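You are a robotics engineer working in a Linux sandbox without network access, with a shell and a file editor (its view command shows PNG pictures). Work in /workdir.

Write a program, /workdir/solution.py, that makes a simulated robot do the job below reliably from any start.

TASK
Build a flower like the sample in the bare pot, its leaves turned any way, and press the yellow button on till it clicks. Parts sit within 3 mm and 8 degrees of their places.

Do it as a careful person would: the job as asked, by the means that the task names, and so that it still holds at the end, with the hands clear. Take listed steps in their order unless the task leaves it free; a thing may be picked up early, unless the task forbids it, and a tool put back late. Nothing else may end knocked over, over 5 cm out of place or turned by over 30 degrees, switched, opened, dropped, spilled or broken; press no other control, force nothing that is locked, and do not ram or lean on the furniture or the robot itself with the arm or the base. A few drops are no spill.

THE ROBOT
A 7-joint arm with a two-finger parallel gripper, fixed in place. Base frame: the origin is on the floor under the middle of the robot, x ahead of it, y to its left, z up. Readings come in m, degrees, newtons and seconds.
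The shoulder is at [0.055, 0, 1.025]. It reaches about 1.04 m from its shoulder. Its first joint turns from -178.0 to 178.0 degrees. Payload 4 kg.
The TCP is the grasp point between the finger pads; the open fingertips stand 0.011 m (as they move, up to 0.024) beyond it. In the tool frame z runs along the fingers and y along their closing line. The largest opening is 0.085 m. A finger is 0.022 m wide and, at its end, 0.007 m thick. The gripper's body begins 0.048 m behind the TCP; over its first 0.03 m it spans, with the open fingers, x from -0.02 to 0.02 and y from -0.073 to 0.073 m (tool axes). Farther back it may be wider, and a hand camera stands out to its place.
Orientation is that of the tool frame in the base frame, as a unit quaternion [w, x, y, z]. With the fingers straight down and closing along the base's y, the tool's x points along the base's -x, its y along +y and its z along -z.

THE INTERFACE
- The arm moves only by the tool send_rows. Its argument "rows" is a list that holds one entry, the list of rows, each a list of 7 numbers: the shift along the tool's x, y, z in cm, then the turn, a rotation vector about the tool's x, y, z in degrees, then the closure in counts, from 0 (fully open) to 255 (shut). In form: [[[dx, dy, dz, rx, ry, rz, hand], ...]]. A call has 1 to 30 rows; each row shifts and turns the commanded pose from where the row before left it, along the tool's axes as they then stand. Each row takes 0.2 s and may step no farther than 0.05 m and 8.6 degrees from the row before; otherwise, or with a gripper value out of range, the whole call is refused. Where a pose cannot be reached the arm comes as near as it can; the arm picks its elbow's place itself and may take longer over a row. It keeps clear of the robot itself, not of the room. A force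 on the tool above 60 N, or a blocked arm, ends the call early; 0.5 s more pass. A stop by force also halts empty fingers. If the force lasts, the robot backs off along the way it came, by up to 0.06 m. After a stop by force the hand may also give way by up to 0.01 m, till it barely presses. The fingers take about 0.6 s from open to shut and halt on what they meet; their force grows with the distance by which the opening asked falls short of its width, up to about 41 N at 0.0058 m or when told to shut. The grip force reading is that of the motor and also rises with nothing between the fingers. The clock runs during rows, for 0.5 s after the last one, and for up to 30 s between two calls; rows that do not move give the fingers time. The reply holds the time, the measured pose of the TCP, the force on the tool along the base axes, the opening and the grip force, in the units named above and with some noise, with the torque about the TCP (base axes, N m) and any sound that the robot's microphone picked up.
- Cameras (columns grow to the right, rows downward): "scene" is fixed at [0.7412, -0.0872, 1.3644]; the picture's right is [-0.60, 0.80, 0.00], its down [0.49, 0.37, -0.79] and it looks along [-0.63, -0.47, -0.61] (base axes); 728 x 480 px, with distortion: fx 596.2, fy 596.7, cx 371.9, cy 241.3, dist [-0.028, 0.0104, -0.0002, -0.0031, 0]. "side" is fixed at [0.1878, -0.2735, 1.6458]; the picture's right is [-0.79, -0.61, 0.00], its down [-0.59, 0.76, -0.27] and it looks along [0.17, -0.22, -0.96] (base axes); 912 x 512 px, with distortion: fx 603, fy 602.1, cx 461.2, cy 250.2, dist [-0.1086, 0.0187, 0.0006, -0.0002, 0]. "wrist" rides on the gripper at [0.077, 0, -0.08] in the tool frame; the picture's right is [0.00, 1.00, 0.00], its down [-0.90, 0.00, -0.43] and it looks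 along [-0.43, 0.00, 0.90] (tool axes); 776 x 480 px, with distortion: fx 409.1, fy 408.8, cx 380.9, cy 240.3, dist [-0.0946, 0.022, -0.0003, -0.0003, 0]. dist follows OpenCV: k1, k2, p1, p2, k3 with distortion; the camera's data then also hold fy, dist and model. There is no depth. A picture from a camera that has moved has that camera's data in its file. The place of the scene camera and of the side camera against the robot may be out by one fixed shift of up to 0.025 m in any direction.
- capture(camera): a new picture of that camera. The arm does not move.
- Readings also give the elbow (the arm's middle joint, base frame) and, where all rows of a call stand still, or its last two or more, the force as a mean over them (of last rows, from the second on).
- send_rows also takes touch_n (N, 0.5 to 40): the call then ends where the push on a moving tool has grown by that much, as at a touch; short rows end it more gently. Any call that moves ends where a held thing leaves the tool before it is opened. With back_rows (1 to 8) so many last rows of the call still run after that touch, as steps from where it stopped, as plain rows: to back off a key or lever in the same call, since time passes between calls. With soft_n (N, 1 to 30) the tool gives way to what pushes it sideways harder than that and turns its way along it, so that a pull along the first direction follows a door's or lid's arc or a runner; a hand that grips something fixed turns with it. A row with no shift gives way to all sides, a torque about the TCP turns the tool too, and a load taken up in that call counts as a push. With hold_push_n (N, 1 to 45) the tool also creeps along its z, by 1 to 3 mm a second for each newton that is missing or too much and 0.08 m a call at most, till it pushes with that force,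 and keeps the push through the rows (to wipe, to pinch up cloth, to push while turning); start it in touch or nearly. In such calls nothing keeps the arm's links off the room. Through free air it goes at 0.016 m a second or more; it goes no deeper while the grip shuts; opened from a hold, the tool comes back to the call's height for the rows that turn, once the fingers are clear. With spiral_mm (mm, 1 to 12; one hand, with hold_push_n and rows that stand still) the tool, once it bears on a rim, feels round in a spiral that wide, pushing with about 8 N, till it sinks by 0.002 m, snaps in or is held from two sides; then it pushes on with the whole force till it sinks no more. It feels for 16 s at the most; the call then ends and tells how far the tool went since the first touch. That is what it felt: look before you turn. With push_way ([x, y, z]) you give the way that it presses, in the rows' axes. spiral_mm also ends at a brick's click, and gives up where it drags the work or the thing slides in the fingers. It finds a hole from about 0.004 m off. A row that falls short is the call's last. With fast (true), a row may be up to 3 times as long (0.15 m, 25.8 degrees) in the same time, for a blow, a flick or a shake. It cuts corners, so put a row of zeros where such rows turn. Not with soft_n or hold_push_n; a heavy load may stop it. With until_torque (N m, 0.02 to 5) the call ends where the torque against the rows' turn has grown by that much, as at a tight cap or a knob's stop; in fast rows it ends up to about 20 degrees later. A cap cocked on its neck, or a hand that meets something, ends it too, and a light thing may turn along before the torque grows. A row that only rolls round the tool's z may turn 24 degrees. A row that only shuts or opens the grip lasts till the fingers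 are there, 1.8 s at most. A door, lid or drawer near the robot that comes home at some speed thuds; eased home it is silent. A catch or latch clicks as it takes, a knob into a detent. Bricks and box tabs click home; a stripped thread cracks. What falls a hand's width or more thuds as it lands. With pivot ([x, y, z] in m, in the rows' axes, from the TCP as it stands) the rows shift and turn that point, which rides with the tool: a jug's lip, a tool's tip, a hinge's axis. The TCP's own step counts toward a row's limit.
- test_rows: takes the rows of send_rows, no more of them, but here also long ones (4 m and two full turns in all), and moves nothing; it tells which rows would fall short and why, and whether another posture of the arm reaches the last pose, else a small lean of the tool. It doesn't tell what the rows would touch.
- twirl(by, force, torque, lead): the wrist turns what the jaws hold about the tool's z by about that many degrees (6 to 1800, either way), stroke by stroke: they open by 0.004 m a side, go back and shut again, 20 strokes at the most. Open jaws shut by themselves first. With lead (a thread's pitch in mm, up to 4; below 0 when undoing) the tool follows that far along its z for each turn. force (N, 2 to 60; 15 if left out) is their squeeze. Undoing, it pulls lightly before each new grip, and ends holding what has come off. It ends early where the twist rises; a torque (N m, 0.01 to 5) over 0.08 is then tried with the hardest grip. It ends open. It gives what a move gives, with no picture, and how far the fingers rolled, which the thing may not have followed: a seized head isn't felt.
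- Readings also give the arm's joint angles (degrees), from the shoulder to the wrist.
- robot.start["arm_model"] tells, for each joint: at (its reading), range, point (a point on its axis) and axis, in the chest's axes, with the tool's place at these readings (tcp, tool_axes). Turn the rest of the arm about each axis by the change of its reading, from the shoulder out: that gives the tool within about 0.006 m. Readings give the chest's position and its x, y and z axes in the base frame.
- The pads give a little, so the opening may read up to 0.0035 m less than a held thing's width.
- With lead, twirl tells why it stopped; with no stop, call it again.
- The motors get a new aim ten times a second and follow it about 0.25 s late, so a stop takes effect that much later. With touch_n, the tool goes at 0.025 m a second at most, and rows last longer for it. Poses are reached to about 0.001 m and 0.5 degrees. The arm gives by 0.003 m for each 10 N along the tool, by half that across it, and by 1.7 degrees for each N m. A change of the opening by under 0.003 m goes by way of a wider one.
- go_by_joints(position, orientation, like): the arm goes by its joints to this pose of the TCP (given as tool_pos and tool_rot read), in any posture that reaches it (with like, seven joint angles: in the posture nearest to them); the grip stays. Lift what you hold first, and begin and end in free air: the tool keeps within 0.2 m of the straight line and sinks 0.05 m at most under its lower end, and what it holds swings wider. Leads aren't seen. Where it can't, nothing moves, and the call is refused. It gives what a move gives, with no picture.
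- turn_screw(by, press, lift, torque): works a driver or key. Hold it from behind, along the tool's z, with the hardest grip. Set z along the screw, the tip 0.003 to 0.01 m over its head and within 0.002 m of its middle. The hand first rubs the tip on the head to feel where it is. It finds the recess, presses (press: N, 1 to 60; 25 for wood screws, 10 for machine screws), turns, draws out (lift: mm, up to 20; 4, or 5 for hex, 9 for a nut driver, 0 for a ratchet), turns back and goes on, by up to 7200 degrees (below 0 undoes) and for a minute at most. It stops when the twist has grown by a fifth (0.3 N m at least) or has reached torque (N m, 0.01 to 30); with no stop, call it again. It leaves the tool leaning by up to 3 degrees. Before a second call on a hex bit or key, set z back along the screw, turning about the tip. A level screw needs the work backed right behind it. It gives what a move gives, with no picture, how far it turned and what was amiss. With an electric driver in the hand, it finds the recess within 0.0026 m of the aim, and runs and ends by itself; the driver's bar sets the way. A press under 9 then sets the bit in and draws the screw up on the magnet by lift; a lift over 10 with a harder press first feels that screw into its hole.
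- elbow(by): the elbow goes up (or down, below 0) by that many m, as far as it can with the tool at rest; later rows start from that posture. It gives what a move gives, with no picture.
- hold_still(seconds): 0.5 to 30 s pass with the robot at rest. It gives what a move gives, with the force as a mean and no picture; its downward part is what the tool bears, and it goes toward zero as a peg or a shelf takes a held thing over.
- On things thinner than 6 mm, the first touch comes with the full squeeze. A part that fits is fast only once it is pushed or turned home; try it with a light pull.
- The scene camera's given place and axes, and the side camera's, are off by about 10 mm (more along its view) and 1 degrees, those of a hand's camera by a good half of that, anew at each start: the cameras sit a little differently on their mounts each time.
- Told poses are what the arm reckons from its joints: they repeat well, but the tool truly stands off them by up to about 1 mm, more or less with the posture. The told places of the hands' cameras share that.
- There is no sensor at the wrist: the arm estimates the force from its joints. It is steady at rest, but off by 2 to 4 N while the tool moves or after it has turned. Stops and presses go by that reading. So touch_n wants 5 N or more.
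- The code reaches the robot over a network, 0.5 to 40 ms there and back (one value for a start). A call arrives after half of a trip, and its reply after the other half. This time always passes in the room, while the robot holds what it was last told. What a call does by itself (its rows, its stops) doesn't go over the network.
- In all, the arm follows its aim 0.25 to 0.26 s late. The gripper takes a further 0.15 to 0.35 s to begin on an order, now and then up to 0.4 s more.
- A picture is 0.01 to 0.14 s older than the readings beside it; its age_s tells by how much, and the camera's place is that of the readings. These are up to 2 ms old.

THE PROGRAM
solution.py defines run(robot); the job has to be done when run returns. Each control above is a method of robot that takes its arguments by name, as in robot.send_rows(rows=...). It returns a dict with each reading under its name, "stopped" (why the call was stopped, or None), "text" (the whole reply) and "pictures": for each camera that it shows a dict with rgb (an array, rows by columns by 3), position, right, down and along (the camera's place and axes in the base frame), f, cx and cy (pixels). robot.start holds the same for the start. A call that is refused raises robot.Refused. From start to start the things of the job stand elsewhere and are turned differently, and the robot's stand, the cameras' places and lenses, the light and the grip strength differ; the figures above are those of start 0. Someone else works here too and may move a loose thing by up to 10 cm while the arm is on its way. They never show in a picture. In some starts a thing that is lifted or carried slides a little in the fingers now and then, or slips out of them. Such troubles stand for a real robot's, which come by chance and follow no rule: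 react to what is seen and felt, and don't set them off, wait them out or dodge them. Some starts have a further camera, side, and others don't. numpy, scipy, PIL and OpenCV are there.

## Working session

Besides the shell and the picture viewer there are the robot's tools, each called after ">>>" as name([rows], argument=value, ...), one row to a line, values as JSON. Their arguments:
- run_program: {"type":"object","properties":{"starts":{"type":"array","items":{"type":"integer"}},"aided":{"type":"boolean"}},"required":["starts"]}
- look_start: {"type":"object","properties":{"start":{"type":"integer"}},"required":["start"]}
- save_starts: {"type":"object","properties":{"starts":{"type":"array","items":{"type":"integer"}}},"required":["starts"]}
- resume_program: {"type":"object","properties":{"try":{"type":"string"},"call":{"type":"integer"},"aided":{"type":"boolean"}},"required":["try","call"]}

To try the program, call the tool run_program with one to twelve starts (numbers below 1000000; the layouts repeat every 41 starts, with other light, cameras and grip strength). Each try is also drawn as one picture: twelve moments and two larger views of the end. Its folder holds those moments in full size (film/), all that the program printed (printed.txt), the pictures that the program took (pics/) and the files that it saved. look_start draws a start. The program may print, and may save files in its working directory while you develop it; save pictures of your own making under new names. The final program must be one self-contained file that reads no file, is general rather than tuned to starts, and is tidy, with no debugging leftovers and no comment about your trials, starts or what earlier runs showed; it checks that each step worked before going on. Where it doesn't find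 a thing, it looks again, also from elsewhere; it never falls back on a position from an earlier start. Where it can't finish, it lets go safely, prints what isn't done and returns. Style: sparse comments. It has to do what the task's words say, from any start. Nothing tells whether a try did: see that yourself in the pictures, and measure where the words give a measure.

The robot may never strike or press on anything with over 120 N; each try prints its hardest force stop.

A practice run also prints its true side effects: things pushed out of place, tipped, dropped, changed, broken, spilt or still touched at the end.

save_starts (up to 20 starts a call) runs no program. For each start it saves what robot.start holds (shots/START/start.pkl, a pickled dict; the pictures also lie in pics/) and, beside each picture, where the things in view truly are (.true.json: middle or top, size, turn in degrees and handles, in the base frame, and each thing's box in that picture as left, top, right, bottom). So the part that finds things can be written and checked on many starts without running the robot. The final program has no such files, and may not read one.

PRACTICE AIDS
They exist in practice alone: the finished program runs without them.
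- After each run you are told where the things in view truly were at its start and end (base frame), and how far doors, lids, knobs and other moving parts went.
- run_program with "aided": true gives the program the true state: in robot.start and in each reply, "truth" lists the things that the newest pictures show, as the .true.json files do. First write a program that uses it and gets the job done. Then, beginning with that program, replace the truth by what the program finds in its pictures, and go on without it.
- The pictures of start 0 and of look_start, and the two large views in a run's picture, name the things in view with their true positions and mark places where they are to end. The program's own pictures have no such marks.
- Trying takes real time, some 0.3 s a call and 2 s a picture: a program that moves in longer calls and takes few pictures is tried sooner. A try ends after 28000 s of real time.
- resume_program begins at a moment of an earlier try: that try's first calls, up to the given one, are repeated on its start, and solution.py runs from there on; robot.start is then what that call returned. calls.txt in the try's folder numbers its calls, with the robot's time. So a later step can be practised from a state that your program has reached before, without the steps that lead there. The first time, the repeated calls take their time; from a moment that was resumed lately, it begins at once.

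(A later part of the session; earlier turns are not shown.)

>>> run_program(starts=[112,113,114,115,116,117,118,119,120,121,122,123])

```text
start 112: the program ran to its end; ended at 232 s after 185 calls; force stops 0; side effects: none; picture: runs/029_start112/film.png
truly, at the start (base frame, m): flower pot middle [0.583, 0.04, 0.788], turned 117.0 degrees; flower stem middle [0.563, 0.221, 0.833], turned -35.0 degrees; stem bead middle [0.642, -0.068, 0.773], turned 127.0 degrees; leaf pair middle [0.514, 0.125, 0.766], turned 11.0 degrees; stem bead middle [0.685, 0.006, 0.773], turned -83.0 degrees; leaf pair middle [0.427, 0.095, 0.766], turned 149.0 degrees; petal ring middle [0.764, -0.168, 0.766], turned -10.0 degrees; flower button middle [0.503, 0.308, 0.769], turned 157.0 degrees
truly, at the end (base frame, m): flower pot middle [0.583, 0.04, 0.788], turned 117.0 degrees; flower stem middle [0.583, 0.041, 0.851], turned -53.0 degrees; stem bead middle [0.583, 0.041, 0.829], turned 86.0 degrees; leaf pair middle [0.583, 0.041, 0.848], turned -79.0 degrees; stem bead middle [0.583, 0.041, 0.868], turned -22.0 degrees; leaf pair middle [0.584, 0.041, 0.887], turned -176.0 degrees; petal ring middle [0.584, 0.041, 0.9], turned 8.0 degrees; flower button middle [0.583, 0.041, 0.917], turned 166.0 degrees; sample flower middle [0.8, -0.027, 0.843], turned -42.0 degrees; drying block middle [0.563, 0.221, 0.774], turned -35.0 degrees; flat paintbrush middle [0.725, 0.235, 0.772], turned 45.0 degrees; clay heart middle [0.714, 0.338, 0.774], turned -135.0 degrees; clay flower middle [0.826, 0.305, 0.789], turned -135.0 degrees
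truly, parts that move: silver bottle flip lid turns from 0 (shut) to 150 (open) degrees: -0 at the start, -0 to -0 on the way, -0 at the end; raw sienna bottle flip lid turns from 0 (shut) to 150 (open) degrees: 0 at the start, 0 to 0 on the way, 0 at the end
The flower is built and the button clicked.

start 113: the program ran to its end; ended at 244 s after 190 calls; force stops 0; side effects: none; picture: runs/029_start113/film.png
truly, at the start (base frame, m): flower pot middle [0.639, 0.088, 0.788], turned -42.0 degrees; flower stem middle [0.558, 0.166, 0.833], turned -17.0 degrees; stem bead middle [0.602, -0.007, 0.773], turned 154.0 degrees; leaf pair middle [0.506, 0.235, 0.766], turned 47.0 degrees; stem bead middle [0.808, -0.112, 0.773], turned 135.0 degrees; leaf pair middle [0.495, 0.032, 0.766], turned 137.0 degrees; petal ring middle [0.672, -0.117, 0.766], turned -74.0 degrees; flower button middle [0.397, 0.055, 0.769], turned -144.0 degrees; drying block middle [0.558, 0.167, 0.774], turned -17.0 degrees; water pot middle [0.572, 0.479, 0.8], turned -135.0 degrees; flat paintbrush middle [0.689, 0.27, 0.772], turned 45.0 degrees
truly, at the end (base frame, m): flower pot middle [0.639, 0.088, 0.788], turned -42.0 degrees; flower stem middle [0.639, 0.088, 0.851], turned -26.0 degrees; stem bead middle [0.639, 0.088, 0.829], turned 133.0 degrees; leaf pair middle [0.64, 0.088, 0.887], turned 97.0 degrees; stem bead middle [0.64, 0.087, 0.868], turned 140.0 degrees; leaf pair middle [0.639, 0.087, 0.848], turned -172.0 degrees; petal ring middle [0.639, 0.088, 0.9], turned -60.0 degrees; flower button middle [0.639, 0.088, 0.917], turned 157.0 degrees; sample flower middle [0.784, 0.011, 0.843], turned -21.0 degrees; drying block middle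 [0.558, 0.167, 0.774], turned -17.0 degrees; flat paintbrush middle [0.689, 0.27, 0.772], turned 45.0 degrees; clay flower middle [0.791, 0.34, 0.789], turned -135.0 degrees; clay heart middle [0.679, 0.373, 0.774], turned -135.0 degrees; right table drawer middle [0.685, 0.063, 0.653], slid to 0.0 (shut 0.0, open 0.33); silver bottle flip lid middle [0.849, 0.382, 0.872], turned to -0.0 degrees (shut 0.0, open 150.0); paint cap middle [0.849, 0.382, 0.861], turned -135.0 degrees
truly, parts that move: right table drawer slides from 0 (shut) to 330 (open) mm: 0 at the start, 0 to 0 on the way, 0 at the end; silver bottle flip lid turns from 0 (shut) to 150 (open) degrees: -0 at the start, -0 to -0 on the way, -0 at the end
The flower is built and the button clicked.

start 114: the program ran to its end; ended at 252 s after 205 calls; force stops 0; side effects: none; picture: runs/029_start114/film.png
truly, at the start (base frame, m): flower pot middle [0.442, -0.367, 0.788], turned -89.0 degrees; flower stem middle [0.448, -0.185, 0.833], turned -76.0 degrees; stem bead middle [0.279, -0.398, 0.773], turned 148.0 degrees; leaf pair middle [0.331, -0.124, 0.766], turned -85.0 degrees; stem bead middle [0.366, -0.309, 0.773], turned -98.0 degrees; leaf pair middle [0.29, -0.236, 0.766], turned -8.0 degrees; petal ring middle [0.326, -0.644, 0.766], turned -46.0 degrees; flower button middle [0.329, -0.492, 0.769], turned 164.0 degrees; drying block middle [0.448, -0.185, 0.774], turned -76.0 degrees; flat paintbrush middle [0.578, -0.297, 0.772], turned 0.0 degrees; sample flower middle [0.409, -0.521, 0.843], turned -91.0 degrees; clay heart middle [0.644, -0.216, 0.774], turned 180.0 degrees; clay flower middle [0.699, -0.319, 0.789], turned 180.0 degrees; silver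 bottle flip lid middle [0.77, -0.33, 0.872], turned to -0.0 degrees (shut 0.0, open 150.0); paint cap middle [0.771, -0.331, 0.861], turned 180.0 degrees; silver paint bottle middle [0.771, -0.331, 0.819], turned 180.0 degrees
truly, at the end (base frame, m): flower pot middle [0.442, -0.367, 0.788], turned -89.0 degrees; flower stem middle [0.442, -0.368, 0.851], turned -97.0 degrees; stem bead middle [0.442, -0.368, 0.868], turned 144.0 degrees; leaf pair middle [0.442, -0.367, 0.887], turned -43.0 degrees; stem bead middle [0.442, -0.368, 0.829], turned -140.0 degrees; leaf pair middle [0.442, -0.368, 0.848], turned -42.0 degrees; petal ring middle [0.441, -0.367, 0.9], turned -15.0 degrees; flower button middle [0.442, -0.368, 0.917], turned 141.0 degrees; sample flower middle [0.409, -0.521, 0.843], turned -91.0 degrees; flat paintbrush middle [0.578, -0.297, 0.772], turned 0.0 degrees; drying block middle [0.448, -0.185, 0.774], turned -76.0 degrees; clay heart middle [0.644, -0.216, 0.774], turned 180.0 degrees; silver bottle flip lid middle [0.77, -0.33, 0.872], turned to -0.0 degrees (shut 0.0, open 150.0); clay flower middle [0.699, -0.319, 0.789], turned 180.0 degrees; paint cap middle [0.771, -0.331, 0.861], turned 180.0 degrees; silver paint bottle middle [0.771, -0.331, 0.819], turned 180.0 degrees
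truly, parts that move: silver bottle flip lid turns from 0 (shut) to 150 (open) degrees: -0 at the start, -0 to -0 on the way, -0 at the end
Trying again: the petals slipped out of the fingers.
The flower is built and the button clicked.

start 115: the program ran to its end; ended at 254 s after 191 calls; force stops 0; side effects: none; picture: runs/029_start115/film.png
truly, at the start (base frame, m): flower pot middle [0.699, -0.04, 0.788], turned -122.0 degrees; flower stem middle [0.615, 0.196, 0.833], turned -46.0 degrees; stem bead middle [0.669, 0.117, 0.773], turned 73.0 degrees; leaf pair middle [0.526, -0.013, 0.766], turned 45.0 degrees; stem bead middle [0.665, -0.125, 0.773], turned -112.0 degrees; leaf pair middle [0.471, 0.073, 0.766], turned 92.0 degrees; petal ring middle [0.762, -0.17, 0.766], turned 110.0 degrees; flower button middle [0.601, 0.091, 0.769], turned -119.0 degrees
truly, at the end (base frame, m): flower pot middle [0.698, -0.04, 0.788], turned -122.0 degrees; flower stem middle [0.698, -0.04, 0.851], turned -67.0 degrees; stem bead middle [0.699, -0.039, 0.868], turned -21.0 degrees; leaf pair middle [0.699, -0.04, 0.848], turned -4.0 degrees; stem bead middle [0.699, -0.04, 0.829], turned -164.0 degrees; leaf pair middle [0.699, -0.039, 0.887], turned -4.0 degrees; petal ring middle [0.698, -0.04, 0.9], turned 90.0 degrees; flower button middle [0.698, -0.04, 0.917], turned -162.0 degrees; sample flower middle [0.862, -0.064, 0.843], turned -40.0 degrees; drying block middle [0.615, 0.197, 0.774], turned -46.0 degrees; flat paintbrush middle [0.76, 0.2, 0.772], turned 45.0 degrees; red paint dish middle [0.976, -0.198, 0.773], turned -135.0 degrees; clay heart middle [0.749, 0.303, 0.774], turned -135.0 degrees; clay flower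 middle [0.861, 0.269, 0.789], turned -135.0 degrees; blank canvas middle [1.054, -0.021, 0.768], turned -47.0 degrees; silver bottle flip lid middle [0.92, 0.312, 0.872], turned to -0.0 degrees (shut 0.0, open 150.0)
truly, parts that move: silver bottle flip lid turns from 0 (shut) to 150 (open) degrees: -0 at the start, -0 to -0 on the way, -0 at the end; raw sienna bottle flip lid turns from 0 (shut) to 150 (open) degrees: 0 at the start, 0 to 0 on the way, 0 at the end
The flower is built and the button clicked.

start 116: the program ran to its end; ended at 241 s after 187 calls; force stops 0; side effects: none; picture: runs/029_start116/film.png
truly, at the start (base frame, m): flower pot middle [0.689, 0.123, 0.788], turned -135.0 degrees; flower stem middle [0.536, 0.255, 0.833], turned -40.0 degrees; stem bead middle [0.614, 0.037, 0.773], turned -38.0 degrees; leaf pair middle [0.47, 0.211, 0.766], turned 141.0 degrees; stem bead middle [0.669, 0.002, 0.773], turned -178.0 degrees; leaf pair middle [0.511, 0.086, 0.766], turned -74.0 degrees; petal ring middle [0.676, -0.128, 0.766], turned 88.0 degrees; flower button middle [0.549, -0.039, 0.769], turned -118.0 degrees; drying block middle [0.536, 0.255, 0.774], turned -40.0 degrees; water pot middle [0.572, 0.479, 0.8], turned -135.0 degrees
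truly, at the end (base frame, m): flower pot middle [0.689, 0.123, 0.788], turned -135.0 degrees; flower stem middle [0.689, 0.122, 0.851], turned -68.0 degrees; stem bead middle [0.689, 0.123, 0.829], turned -58.0 degrees; leaf pair middle [0.69, 0.122, 0.887], turned 116.0 degrees; stem bead middle [0.689, 0.123, 0.868], turned 116.0 degrees; leaf pair middle [0.689, 0.122, 0.848], turned 1.0 degrees; petal ring middle [0.689, 0.122, 0.9], turned 111.0 degrees; flower button middle [0.689, 0.122, 0.917], turned -143.0 degrees; sample flower middle [0.768, 0.044, 0.843], turned -37.0 degrees; flat paintbrush middle [0.689, 0.27, 0.772], turned 45.0 degrees; drying block middle [0.536, 0.255, 0.774], turned -40.0 degrees; silver bottle flip lid middle [0.849, 0.382, 0.872], turned to -0.0 degrees (shut 0.0, open 150.0); paint cap middle [0.849, 0.382, 0.861], turned -135.0 degrees; clay flower middle [0.791, 0.34, 0.789], turned -135.0 degrees; clay heart middle [0.679, 0.373, 0.774], turned -135.0 degrees; silver paint bottle middle [0.849, 0.382, 0.819], turned -135.0 degrees
truly, parts that move: silver bottle flip lid turns from 0 (shut) to 150 (open) degrees: -0 at the start, -0 to -0 on the way, -0 at the end
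The flower is built and the button clicked.

start 117: the program ran to its end; ended at 235 s after 186 calls; force stops 0; side effects: none; picture: runs/029_start117/film.png
truly, at the start (base frame, m): flower pot middle [0.467, -0.4, 0.788], turned -72.0 degrees; flower stem middle [0.455, -0.229, 0.833], turned -83.0 degrees; stem bead middle [0.235, -0.655, 0.773], turned 66.0 degrees; leaf pair middle [0.32, -0.303, 0.766], turned 128.0 degrees; stem bead middle [0.292, -0.221, 0.773], turned -39.0 degrees; leaf pair middle [0.458, -0.136, 0.766], turned -172.0 degrees; petal ring middle [0.329, -0.573, 0.766], turned -68.0 degrees; flower button middle [0.373, -0.385, 0.769], turned -115.0 degrees; drying block middle [0.455, -0.229, 0.774], turned -83.0 degrees
truly, at the end (base frame, m): flower pot middle [0.467, -0.4, 0.788], turned -72.0 degrees; flower stem middle [0.467, -0.401, 0.851], turned -97.0 degrees; stem bead middle [0.467, -0.4, 0.829], turned 95.0 degrees; leaf pair middle [0.467, -0.4, 0.848], turned 136.0 degrees; stem bead middle [0.466, -0.4, 0.868], turned 29.0 degrees; leaf pair middle [0.466, -0.401, 0.887], turned -149.0 degrees; petal ring middle [0.467, -0.4, 0.9], turned -68.0 degrees; flower button middle [0.467, -0.401, 0.917], turned -138.0 degrees; sample flower middle [0.448, -0.537, 0.843], turned -85.0 degrees; flat paintbrush middle [0.579, -0.297, 0.772], turned 0.0 degrees; drying block middle [0.455, -0.229, 0.774], turned -83.0 degrees; silver bottle flip lid middle [0.771, -0.33, 0.872], turned to -0.0 degrees (shut 0.0, open 150.0); paint cap middle [0.771, -0.33, 0.861], turned 180.0 degrees; clay flower middle [0.699, -0.319, 0.789], turned -180.0 degrees; clay heart middle [0.644, -0.216, 0.774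], turned 180.0 degrees; silver paint bottle middle [0.771, -0.33, 0.819], turned 180.0 degrees
truly, parts that move: silver bottle flip lid turns from 0 (shut) to 150 (open) degrees: -0 at the start, -0 to -0 on the way, -0 at the end; raw sienna bottle flip lid turns from 0 (shut) to 150 (open) degrees: 0 at the start, 0 to 0 on the way, 0 at the end
The flower is built and the button clicked.

start 118: the program ran to its end; ended at 253 s after 192 calls; force stops 0; side effects: none; picture: runs/029_start118/film.png
truly, at the start (base frame, m): flower pot middle [0.73, 0.099, 0.788], turned -36.0 degrees; flower stem middle [0.588, 0.221, 0.833], turned -51.0 degrees; stem bead middle [0.527, 0.061, 0.773], turned 106.0 degrees; leaf pair middle [0.436, 0.135, 0.766], turned -57.0 degrees; stem bead middle [0.649, 0.004, 0.773], turned 116.0 degrees; leaf pair middle [0.552, 0.146, 0.766], turned 122.0 degrees; petal ring middle [0.748, -0.105, 0.766], turned 79.0 degrees; flower button middle [0.661, 0.159, 0.769], turned -3.0 degrees; drying block middle [0.588, 0.221, 0.774], turned -51.0 degrees
truly, at the end (base frame, m): flower pot middle [0.73, 0.099, 0.788], turned -36.0 degrees; flower stem middle [0.729, 0.099, 0.851], turned -64.0 degrees; stem bead middle [0.73, 0.098, 0.868], turned 71.0 degrees; leaf pair middle [0.73, 0.099, 0.848], turned 8.0 degrees; stem bead middle [0.729, 0.099, 0.829], turned 90.0 degrees; leaf pair middle [0.729, 0.098, 0.887], turned 63.0 degrees; petal ring middle [0.73, 0.099, 0.9], turned 95.0 degrees; flower button middle [0.73, 0.099, 0.917], turned 41.0 degrees; sample flower middle [0.844, -0.002, 0.843], turned -47.0 degrees; drying block middle [0.589, 0.222, 0.774], turned -51.0 degrees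; flat paintbrush middle [0.76, 0.27, 0.772], turned 45.0 degrees; clay heart middle [0.749, 0.373, 0.774], turned -135.0 degrees; clay flower middle [0.861, 0.34, 0.789], turned -135.0 degrees; silver bottle flip lid middle [0.92, 0.382, 0.872], turned to -0.0 degrees (shut 0.0, open 150.0); paint cap middle [0.92, 0.382, 0.861], turned -135.0 degrees; silver paint bottle middle [0.92, 0.382, 0.819], turned -135.0 degrees
truly, parts that move: silver bottle flip lid turns from 0 (shut) to 150 (open) degrees: -0 at the start, -0 to -0 on the way, -0 at the end
The flower is built and the button clicked.

start 119: the program ran to its end; ended at 235 s after 188 calls; force stops 0; side effects: none; picture: runs/029_start119/film.png
truly, at the start (base frame, m): flower pot middle [0.472, 0.455, 0.788], turned 83.0 degrees; flower stem middle [0.22, 0.469, 0.833], turned 28.0 degrees; stem bead middle [0.201, 0.39, 0.773], turned 115.0 degrees; leaf pair middle [0.372, 0.358, 0.766], turned -1.0 degrees; stem bead middle [0.393, 0.296, 0.773], turned 131.0 degrees; leaf pair middle [0.24, 0.324, 0.766], turned -178.0 degrees; petal ring middle [0.664, 0.386, 0.766], turned 111.0 degrees; flower button middle [0.51, 0.301, 0.769], turned -65.0 degrees
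truly, at the end (base frame, m): flower pot middle [0.472, 0.455, 0.788], turned 83.0 degrees; flower stem middle [0.472, 0.456, 0.851], turned -6.0 degrees; stem bead middle [0.472, 0.455, 0.868], turned 85.0 degrees; leaf pair middle [0.472, 0.455, 0.848], turned 48.0 degrees; stem bead middle [0.472, 0.456, 0.829], turned 93.0 degrees; leaf pair middle [0.472, 0.456, 0.887], turned -132.0 degrees; petal ring middle [0.472, 0.456, 0.9], turned 125.0 degrees; flower button middle [0.472, 0.456, 0.917], turned -77.0 degrees; sample flower middle [0.59, 0.524, 0.843], turned 3.0 degrees; flat paintbrush middle [0.347, 0.628, 0.772], turned 90.0 degrees; drying block middle [0.22, 0.469, 0.774], turned 28.0 degrees; clay flower middle [0.369, 0.749, 0.789], turned -90.0 degrees; red paint dish middle [0.78, 0.5, 0.773], turned -90.0 degrees; silver bottle flip lid middle [0.38, 0.821, 0.872], turned to -0.0 degrees (shut 0.0, open 150.0); clay heart middle [0.266, 0.694, 0.774], turned -90.0 degrees; paint cap middle [0.38, 0.821, 0.861], turned -90.0 degrees
truly, parts that move: right table drawer slides from 0 (shut) to 330 (open) mm: 0 at the start, 0 to 0 on the way, 0 at the end; silver bottle flip lid turns from 0 (shut) to 150 (open) degrees: -0 at the start, -0 to -0 on the way, -0 at the end
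The flower is built and the button clicked.

start 120: the program ran to its end; ended at 257 s after 193 calls; force stops 0; side effects: none; picture: runs/029_start120/film.png
truly, at the start (base frame, m): flower pot middle [0.48, -0.468, 0.788], turned 99.0 degrees; flower stem middle [0.481, -0.288, 0.833], turned -120.0 degrees; stem bead middle [0.34, -0.573, 0.773], turned -131.0 degrees; leaf pair middle [0.332, -0.226, 0.766], turned 84.0 degrees; stem bead middle [0.377, -0.505, 0.773], turned -11.0 degrees; leaf pair middle [0.323, -0.371, 0.766], turned 110.0 degrees; petal ring middle [0.345, -0.707, 0.766], turned -38.0 degrees; flower button middle [0.378, -0.464, 0.769], turned -85.0 degrees; drying block middle [0.481, -0.288, 0.774], turned -120.0 degrees; flat paintbrush middle [0.628, -0.397, 0.772], turned 0.0 degrees; water pot middle [0.693, -0.166, 0.8], turned 180.0 degrees
truly, at the end (base frame, m): flower pot middle [0.48, -0.468, 0.788], turned 99.0 degrees; flower stem middle [0.48, -0.469, 0.851], turned -135.0 degrees; stem bead middle [0.48, -0.469, 0.829], turned -90.0 degrees; leaf pair middle [0.48, -0.468, 0.848], turned 132.0 degrees; stem bead middle [0.48, -0.468, 0.868], turned -12.0 degrees; leaf pair middle [0.48, -0.468, 0.887], turned 132.0 degrees; petal ring middle [0.48, -0.469, 0.9], turned -15.0 degrees; flower button middle [0.48, -0.469, 0.917], turned -124.0 degrees; sample flower middle [0.473, -0.596, 0.843], turned -87.0 degrees; flat paintbrush middle [0.628, -0.397, 0.772], turned 0.0 degrees; drying block middle [0.481, -0.288, 0.774], turned -120.0 degrees; clay heart middle [0.694, -0.316, 0.774], turned 180.0 degrees; clay flower middle [0.749, -0.419, 0.789], turned 180.0 degrees; right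 table drawer middle [0.479, -0.54, 0.653], slid to 0.0 (shut 0.0, open 0.33); raw sienna paint bottle middle [0.815, -0.328, 0.789], turned -4.0 degrees; water pot middle [0.693, -0.166, 0.8], turned 180.0 degrees
truly, parts that move: right table drawer slides from 0 (shut) to 330 (open) mm: 0 at the start, 0 to 0 on the way, 0 at the end; silver bottle flip lid turns from 0 (shut) to 150 (open) degrees: -0 at the start, -0 to -0 on the way, -0 at the end
The flower is built and the button clicked.

start 121: the program ran to its end; ended at 248 s after 190 calls; force stops 0; side effects: none; picture: runs/029_start121/film.png
truly, at the start (base frame, m): flower pot middle [0.677, 0.203, 0.788], turned 167.0 degrees; flower stem middle [0.544, 0.318, 0.833], turned -41.0 degrees; stem bead middle [0.39, 0.277, 0.773], turned -26.0 degrees; leaf pair middle [0.469, 0.241, 0.766], turned -159.0 degrees; stem bead middle [0.557, 0.189, 0.773], turned -60.0 degrees; leaf pair middle [0.428, 0.132, 0.766], turned -33.0 degrees; petal ring middle [0.592, 0.083, 0.766], turned -48.0 degrees; flower button middle [0.658, -0.106, 0.769], turned -125.0 degrees; sample flower middle [0.744, 0.066, 0.843], turned -55.0 degrees
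truly, at the end (base frame, m): flower pot middle [0.677, 0.203, 0.788], turned 167.0 degrees; flower stem middle [0.677, 0.203, 0.851], turned -57.0 degrees; stem bead middle [0.678, 0.203, 0.868], turned -91.0 degrees; leaf pair middle [0.677, 0.204, 0.848], turned -163.0 degrees; stem bead middle [0.677, 0.204, 0.829], turned -96.0 degrees; leaf pair middle [0.678, 0.203, 0.887], turned 18.0 degrees; petal ring middle [0.677, 0.203, 0.9], turned -68.0 degrees; flower button middle [0.678, 0.203, 0.917], turned -97.0 degrees; sample flower middle [0.744, 0.066, 0.843], turned -55.0 degrees; flat paintbrush middle [0.689, 0.341, 0.772], turned 45.0 degrees; drying block middle [0.544, 0.318, 0.774], turned -41.0 degrees; silver bottle flip lid middle [0.849, 0.453, 0.872], turned to -0.0 degrees (shut 0.0, open 150.0); paint cap middle [0.849, 0.453, 0.861], turned -135.0 degrees; clay flower middle [0.791, 0.411, 0.789], turned -135.0 degrees; clay heart middle [0.679, 0.444, 0.774], turned -135.0 degrees; silver paint bottle middle [0.849, 0.453, 0.819], turned -135.0 degrees
truly, parts that move: silver bottle flip lid turns from 0 (shut) to 150 (open) degrees: -0 at the start, -0 to -0 on the way, -0 at the end; right table drawer slides from 0 (shut) to 330 (open) mm: 0 at the start, 0 to 0 on the way, 0 at the end; raw sienna bottle flip lid turns from 0 (shut) to 150 (open) degrees: 0 at the start, 0 to 0 on the way, 0 at the end
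The flower is built and the button clicked.

start 122: the program ran to its end; ended at 247 s after 202 calls; force stops 0; side effects: none; picture: runs/029_start122/film.png
truly, at the start (base frame, m): flower pot middle [0.622, 0.073, 0.788], turned -1.0 degrees; flower stem middle [0.541, 0.201, 0.833], turned -39.0 degrees; stem bead middle [0.62, -0.067, 0.773], turned -58.0 degrees; leaf pair middle [0.448, 0.182, 0.766], turned 140.0 degrees; stem bead middle [0.466, 0.099, 0.773], turned 67.0 degrees; leaf pair middle [0.445, 0.052, 0.766], turned 130.0 degrees; petal ring middle [0.742, -0.159, 0.766], turned -26.0 degrees; flower button middle [0.532, 0.013, 0.769], turned -57.0 degrees
truly, at the end (base frame, m): flower pot middle [0.622, 0.073, 0.788], turned -1.0 degrees; flower stem middle [0.622, 0.073, 0.851], turned -47.0 degrees; stem bead middle [0.622, 0.073, 0.829], turned -67.0 degrees; leaf pair middle [0.622, 0.073, 0.848], turned 161.0 degrees; stem bead middle [0.622, 0.074, 0.868], turned 5.0 degrees; leaf pair middle [0.622, 0.073, 0.887], turned -174.0 degrees; petal ring middle [0.622, 0.073, 0.9], turned -5.0 degrees; flower button middle [0.622, 0.073, 0.917], turned -131.0 degrees; sample flower middle [0.791, -0.022, 0.843], turned -74.0 degrees; drying block middle [0.541, 0.2, 0.774], turned -39.0 degrees; flat paintbrush middle [0.725, 0.235, 0.772], turned 45.0 degrees; clay heart middle [0.714, 0.338, 0.774], turned -135.0 degrees; clay flower middle [0.826, 0.305, 0.789], turned -135.0 degrees; silver bottle flip lid middle [0.884, 0.347, 0.872], turned to -0.0 degrees (shut 0.0, open 150.0); paint cap middle [0.885, 0.347, 0.861], turned -135.0 degrees; silver paint bottle middle [0.885, 0.347, 0.819], turned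 -135.0 degrees
truly, parts that move: right table drawer slides from 0 (shut) to 330 (open) mm: 0 at the start, 0 to 0 on the way, 0 at the end; silver bottle flip lid turns from 0 (shut) to 150 (open) degrees: -0 at the start, -0 to -0 on the way, -0 at the end
The flower is built and the button clicked.

start 123: the program ran to its end; ended at 235 s after 189 calls; force stops 0; side effects: none; picture: runs/029_start123/film.png
truly, at the start (base frame, m): flower pot middle [0.461, -0.492, 0.788], turned 29.0 degrees; flower stem middle [0.431, -0.284, 0.833], turned -55.0 degrees; stem bead middle [0.239, -0.488, 0.773], turned 60.0 degrees; leaf pair middle [0.286, -0.395, 0.766], turned -92.0 degrees; stem bead middle [0.248, -0.578, 0.773], turned 74.0 degrees; leaf pair middle [0.335, -0.53, 0.766], turned -17.0 degrees; petal ring middle [0.258, -0.707, 0.766], turned -131.0 degrees; flower button middle [0.339, -0.456, 0.769], turned -81.0 degrees; drying block middle [0.431, -0.284, 0.774], turned -55.0 degrees; water pot middle [0.643, -0.166, 0.8], turned 180.0 degrees; flat paintbrush middle [0.578, -0.397, 0.772], turned 0.0 degrees; clay heart middle [0.644, -0.316, 0.774], turned 180.0 degrees
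truly, at the end (base frame, m): flower pot middle [0.461, -0.492, 0.788], turned 29.0 degrees; flower stem middle [0.461, -0.492, 0.851], turned -69.0 degrees; stem bead middle [0.462, -0.492, 0.868], turned 127.0 degrees; leaf pair middle [0.462, -0.492, 0.887], turned -51.0 degrees; stem bead middle [0.461, -0.492, 0.829], turned 53.0 degrees; leaf pair middle [0.461, -0.492, 0.848], turned -51.0 degrees; petal ring middle [0.462, -0.492, 0.9], turned -107.0 degrees; flower button middle [0.461, -0.492, 0.917], turned -114.0 degrees; sample flower middle [0.431, -0.653, 0.843], turned -74.0 degrees; flat paintbrush middle [0.578, -0.397, 0.772], turned 0.0 degrees; drying block middle [0.431, -0.284, 0.774], turned -55.0 degrees; silver bottle flip lid middle [0.77, -0.43, 0.872], turned to -0.0 degrees (shut 0.0, open 150.0); clay flower middle [0.699, -0.419, 0.789], turned 180.0 degrees; paint cap middle [0.771, -0.431, 0.861], turned 180.0 degrees; clay heart middle [0.644, -0.316, 0.774], turned 180.0 degrees; silver paint bottle middle [0.771, -0.431, 0.819], turned 180.0 degrees
truly, parts that move: silver bottle flip lid turns from 0 (shut) to 150 (open) degrees: -0 at the start, -0 to -0 on the way, -0 at the end; raw sienna bottle flip lid turns from 0 (shut) to 150 (open) degrees: 0 at the start, 0 to 0 on the way, 0 at the end
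The flower is built and the button clicked.
```

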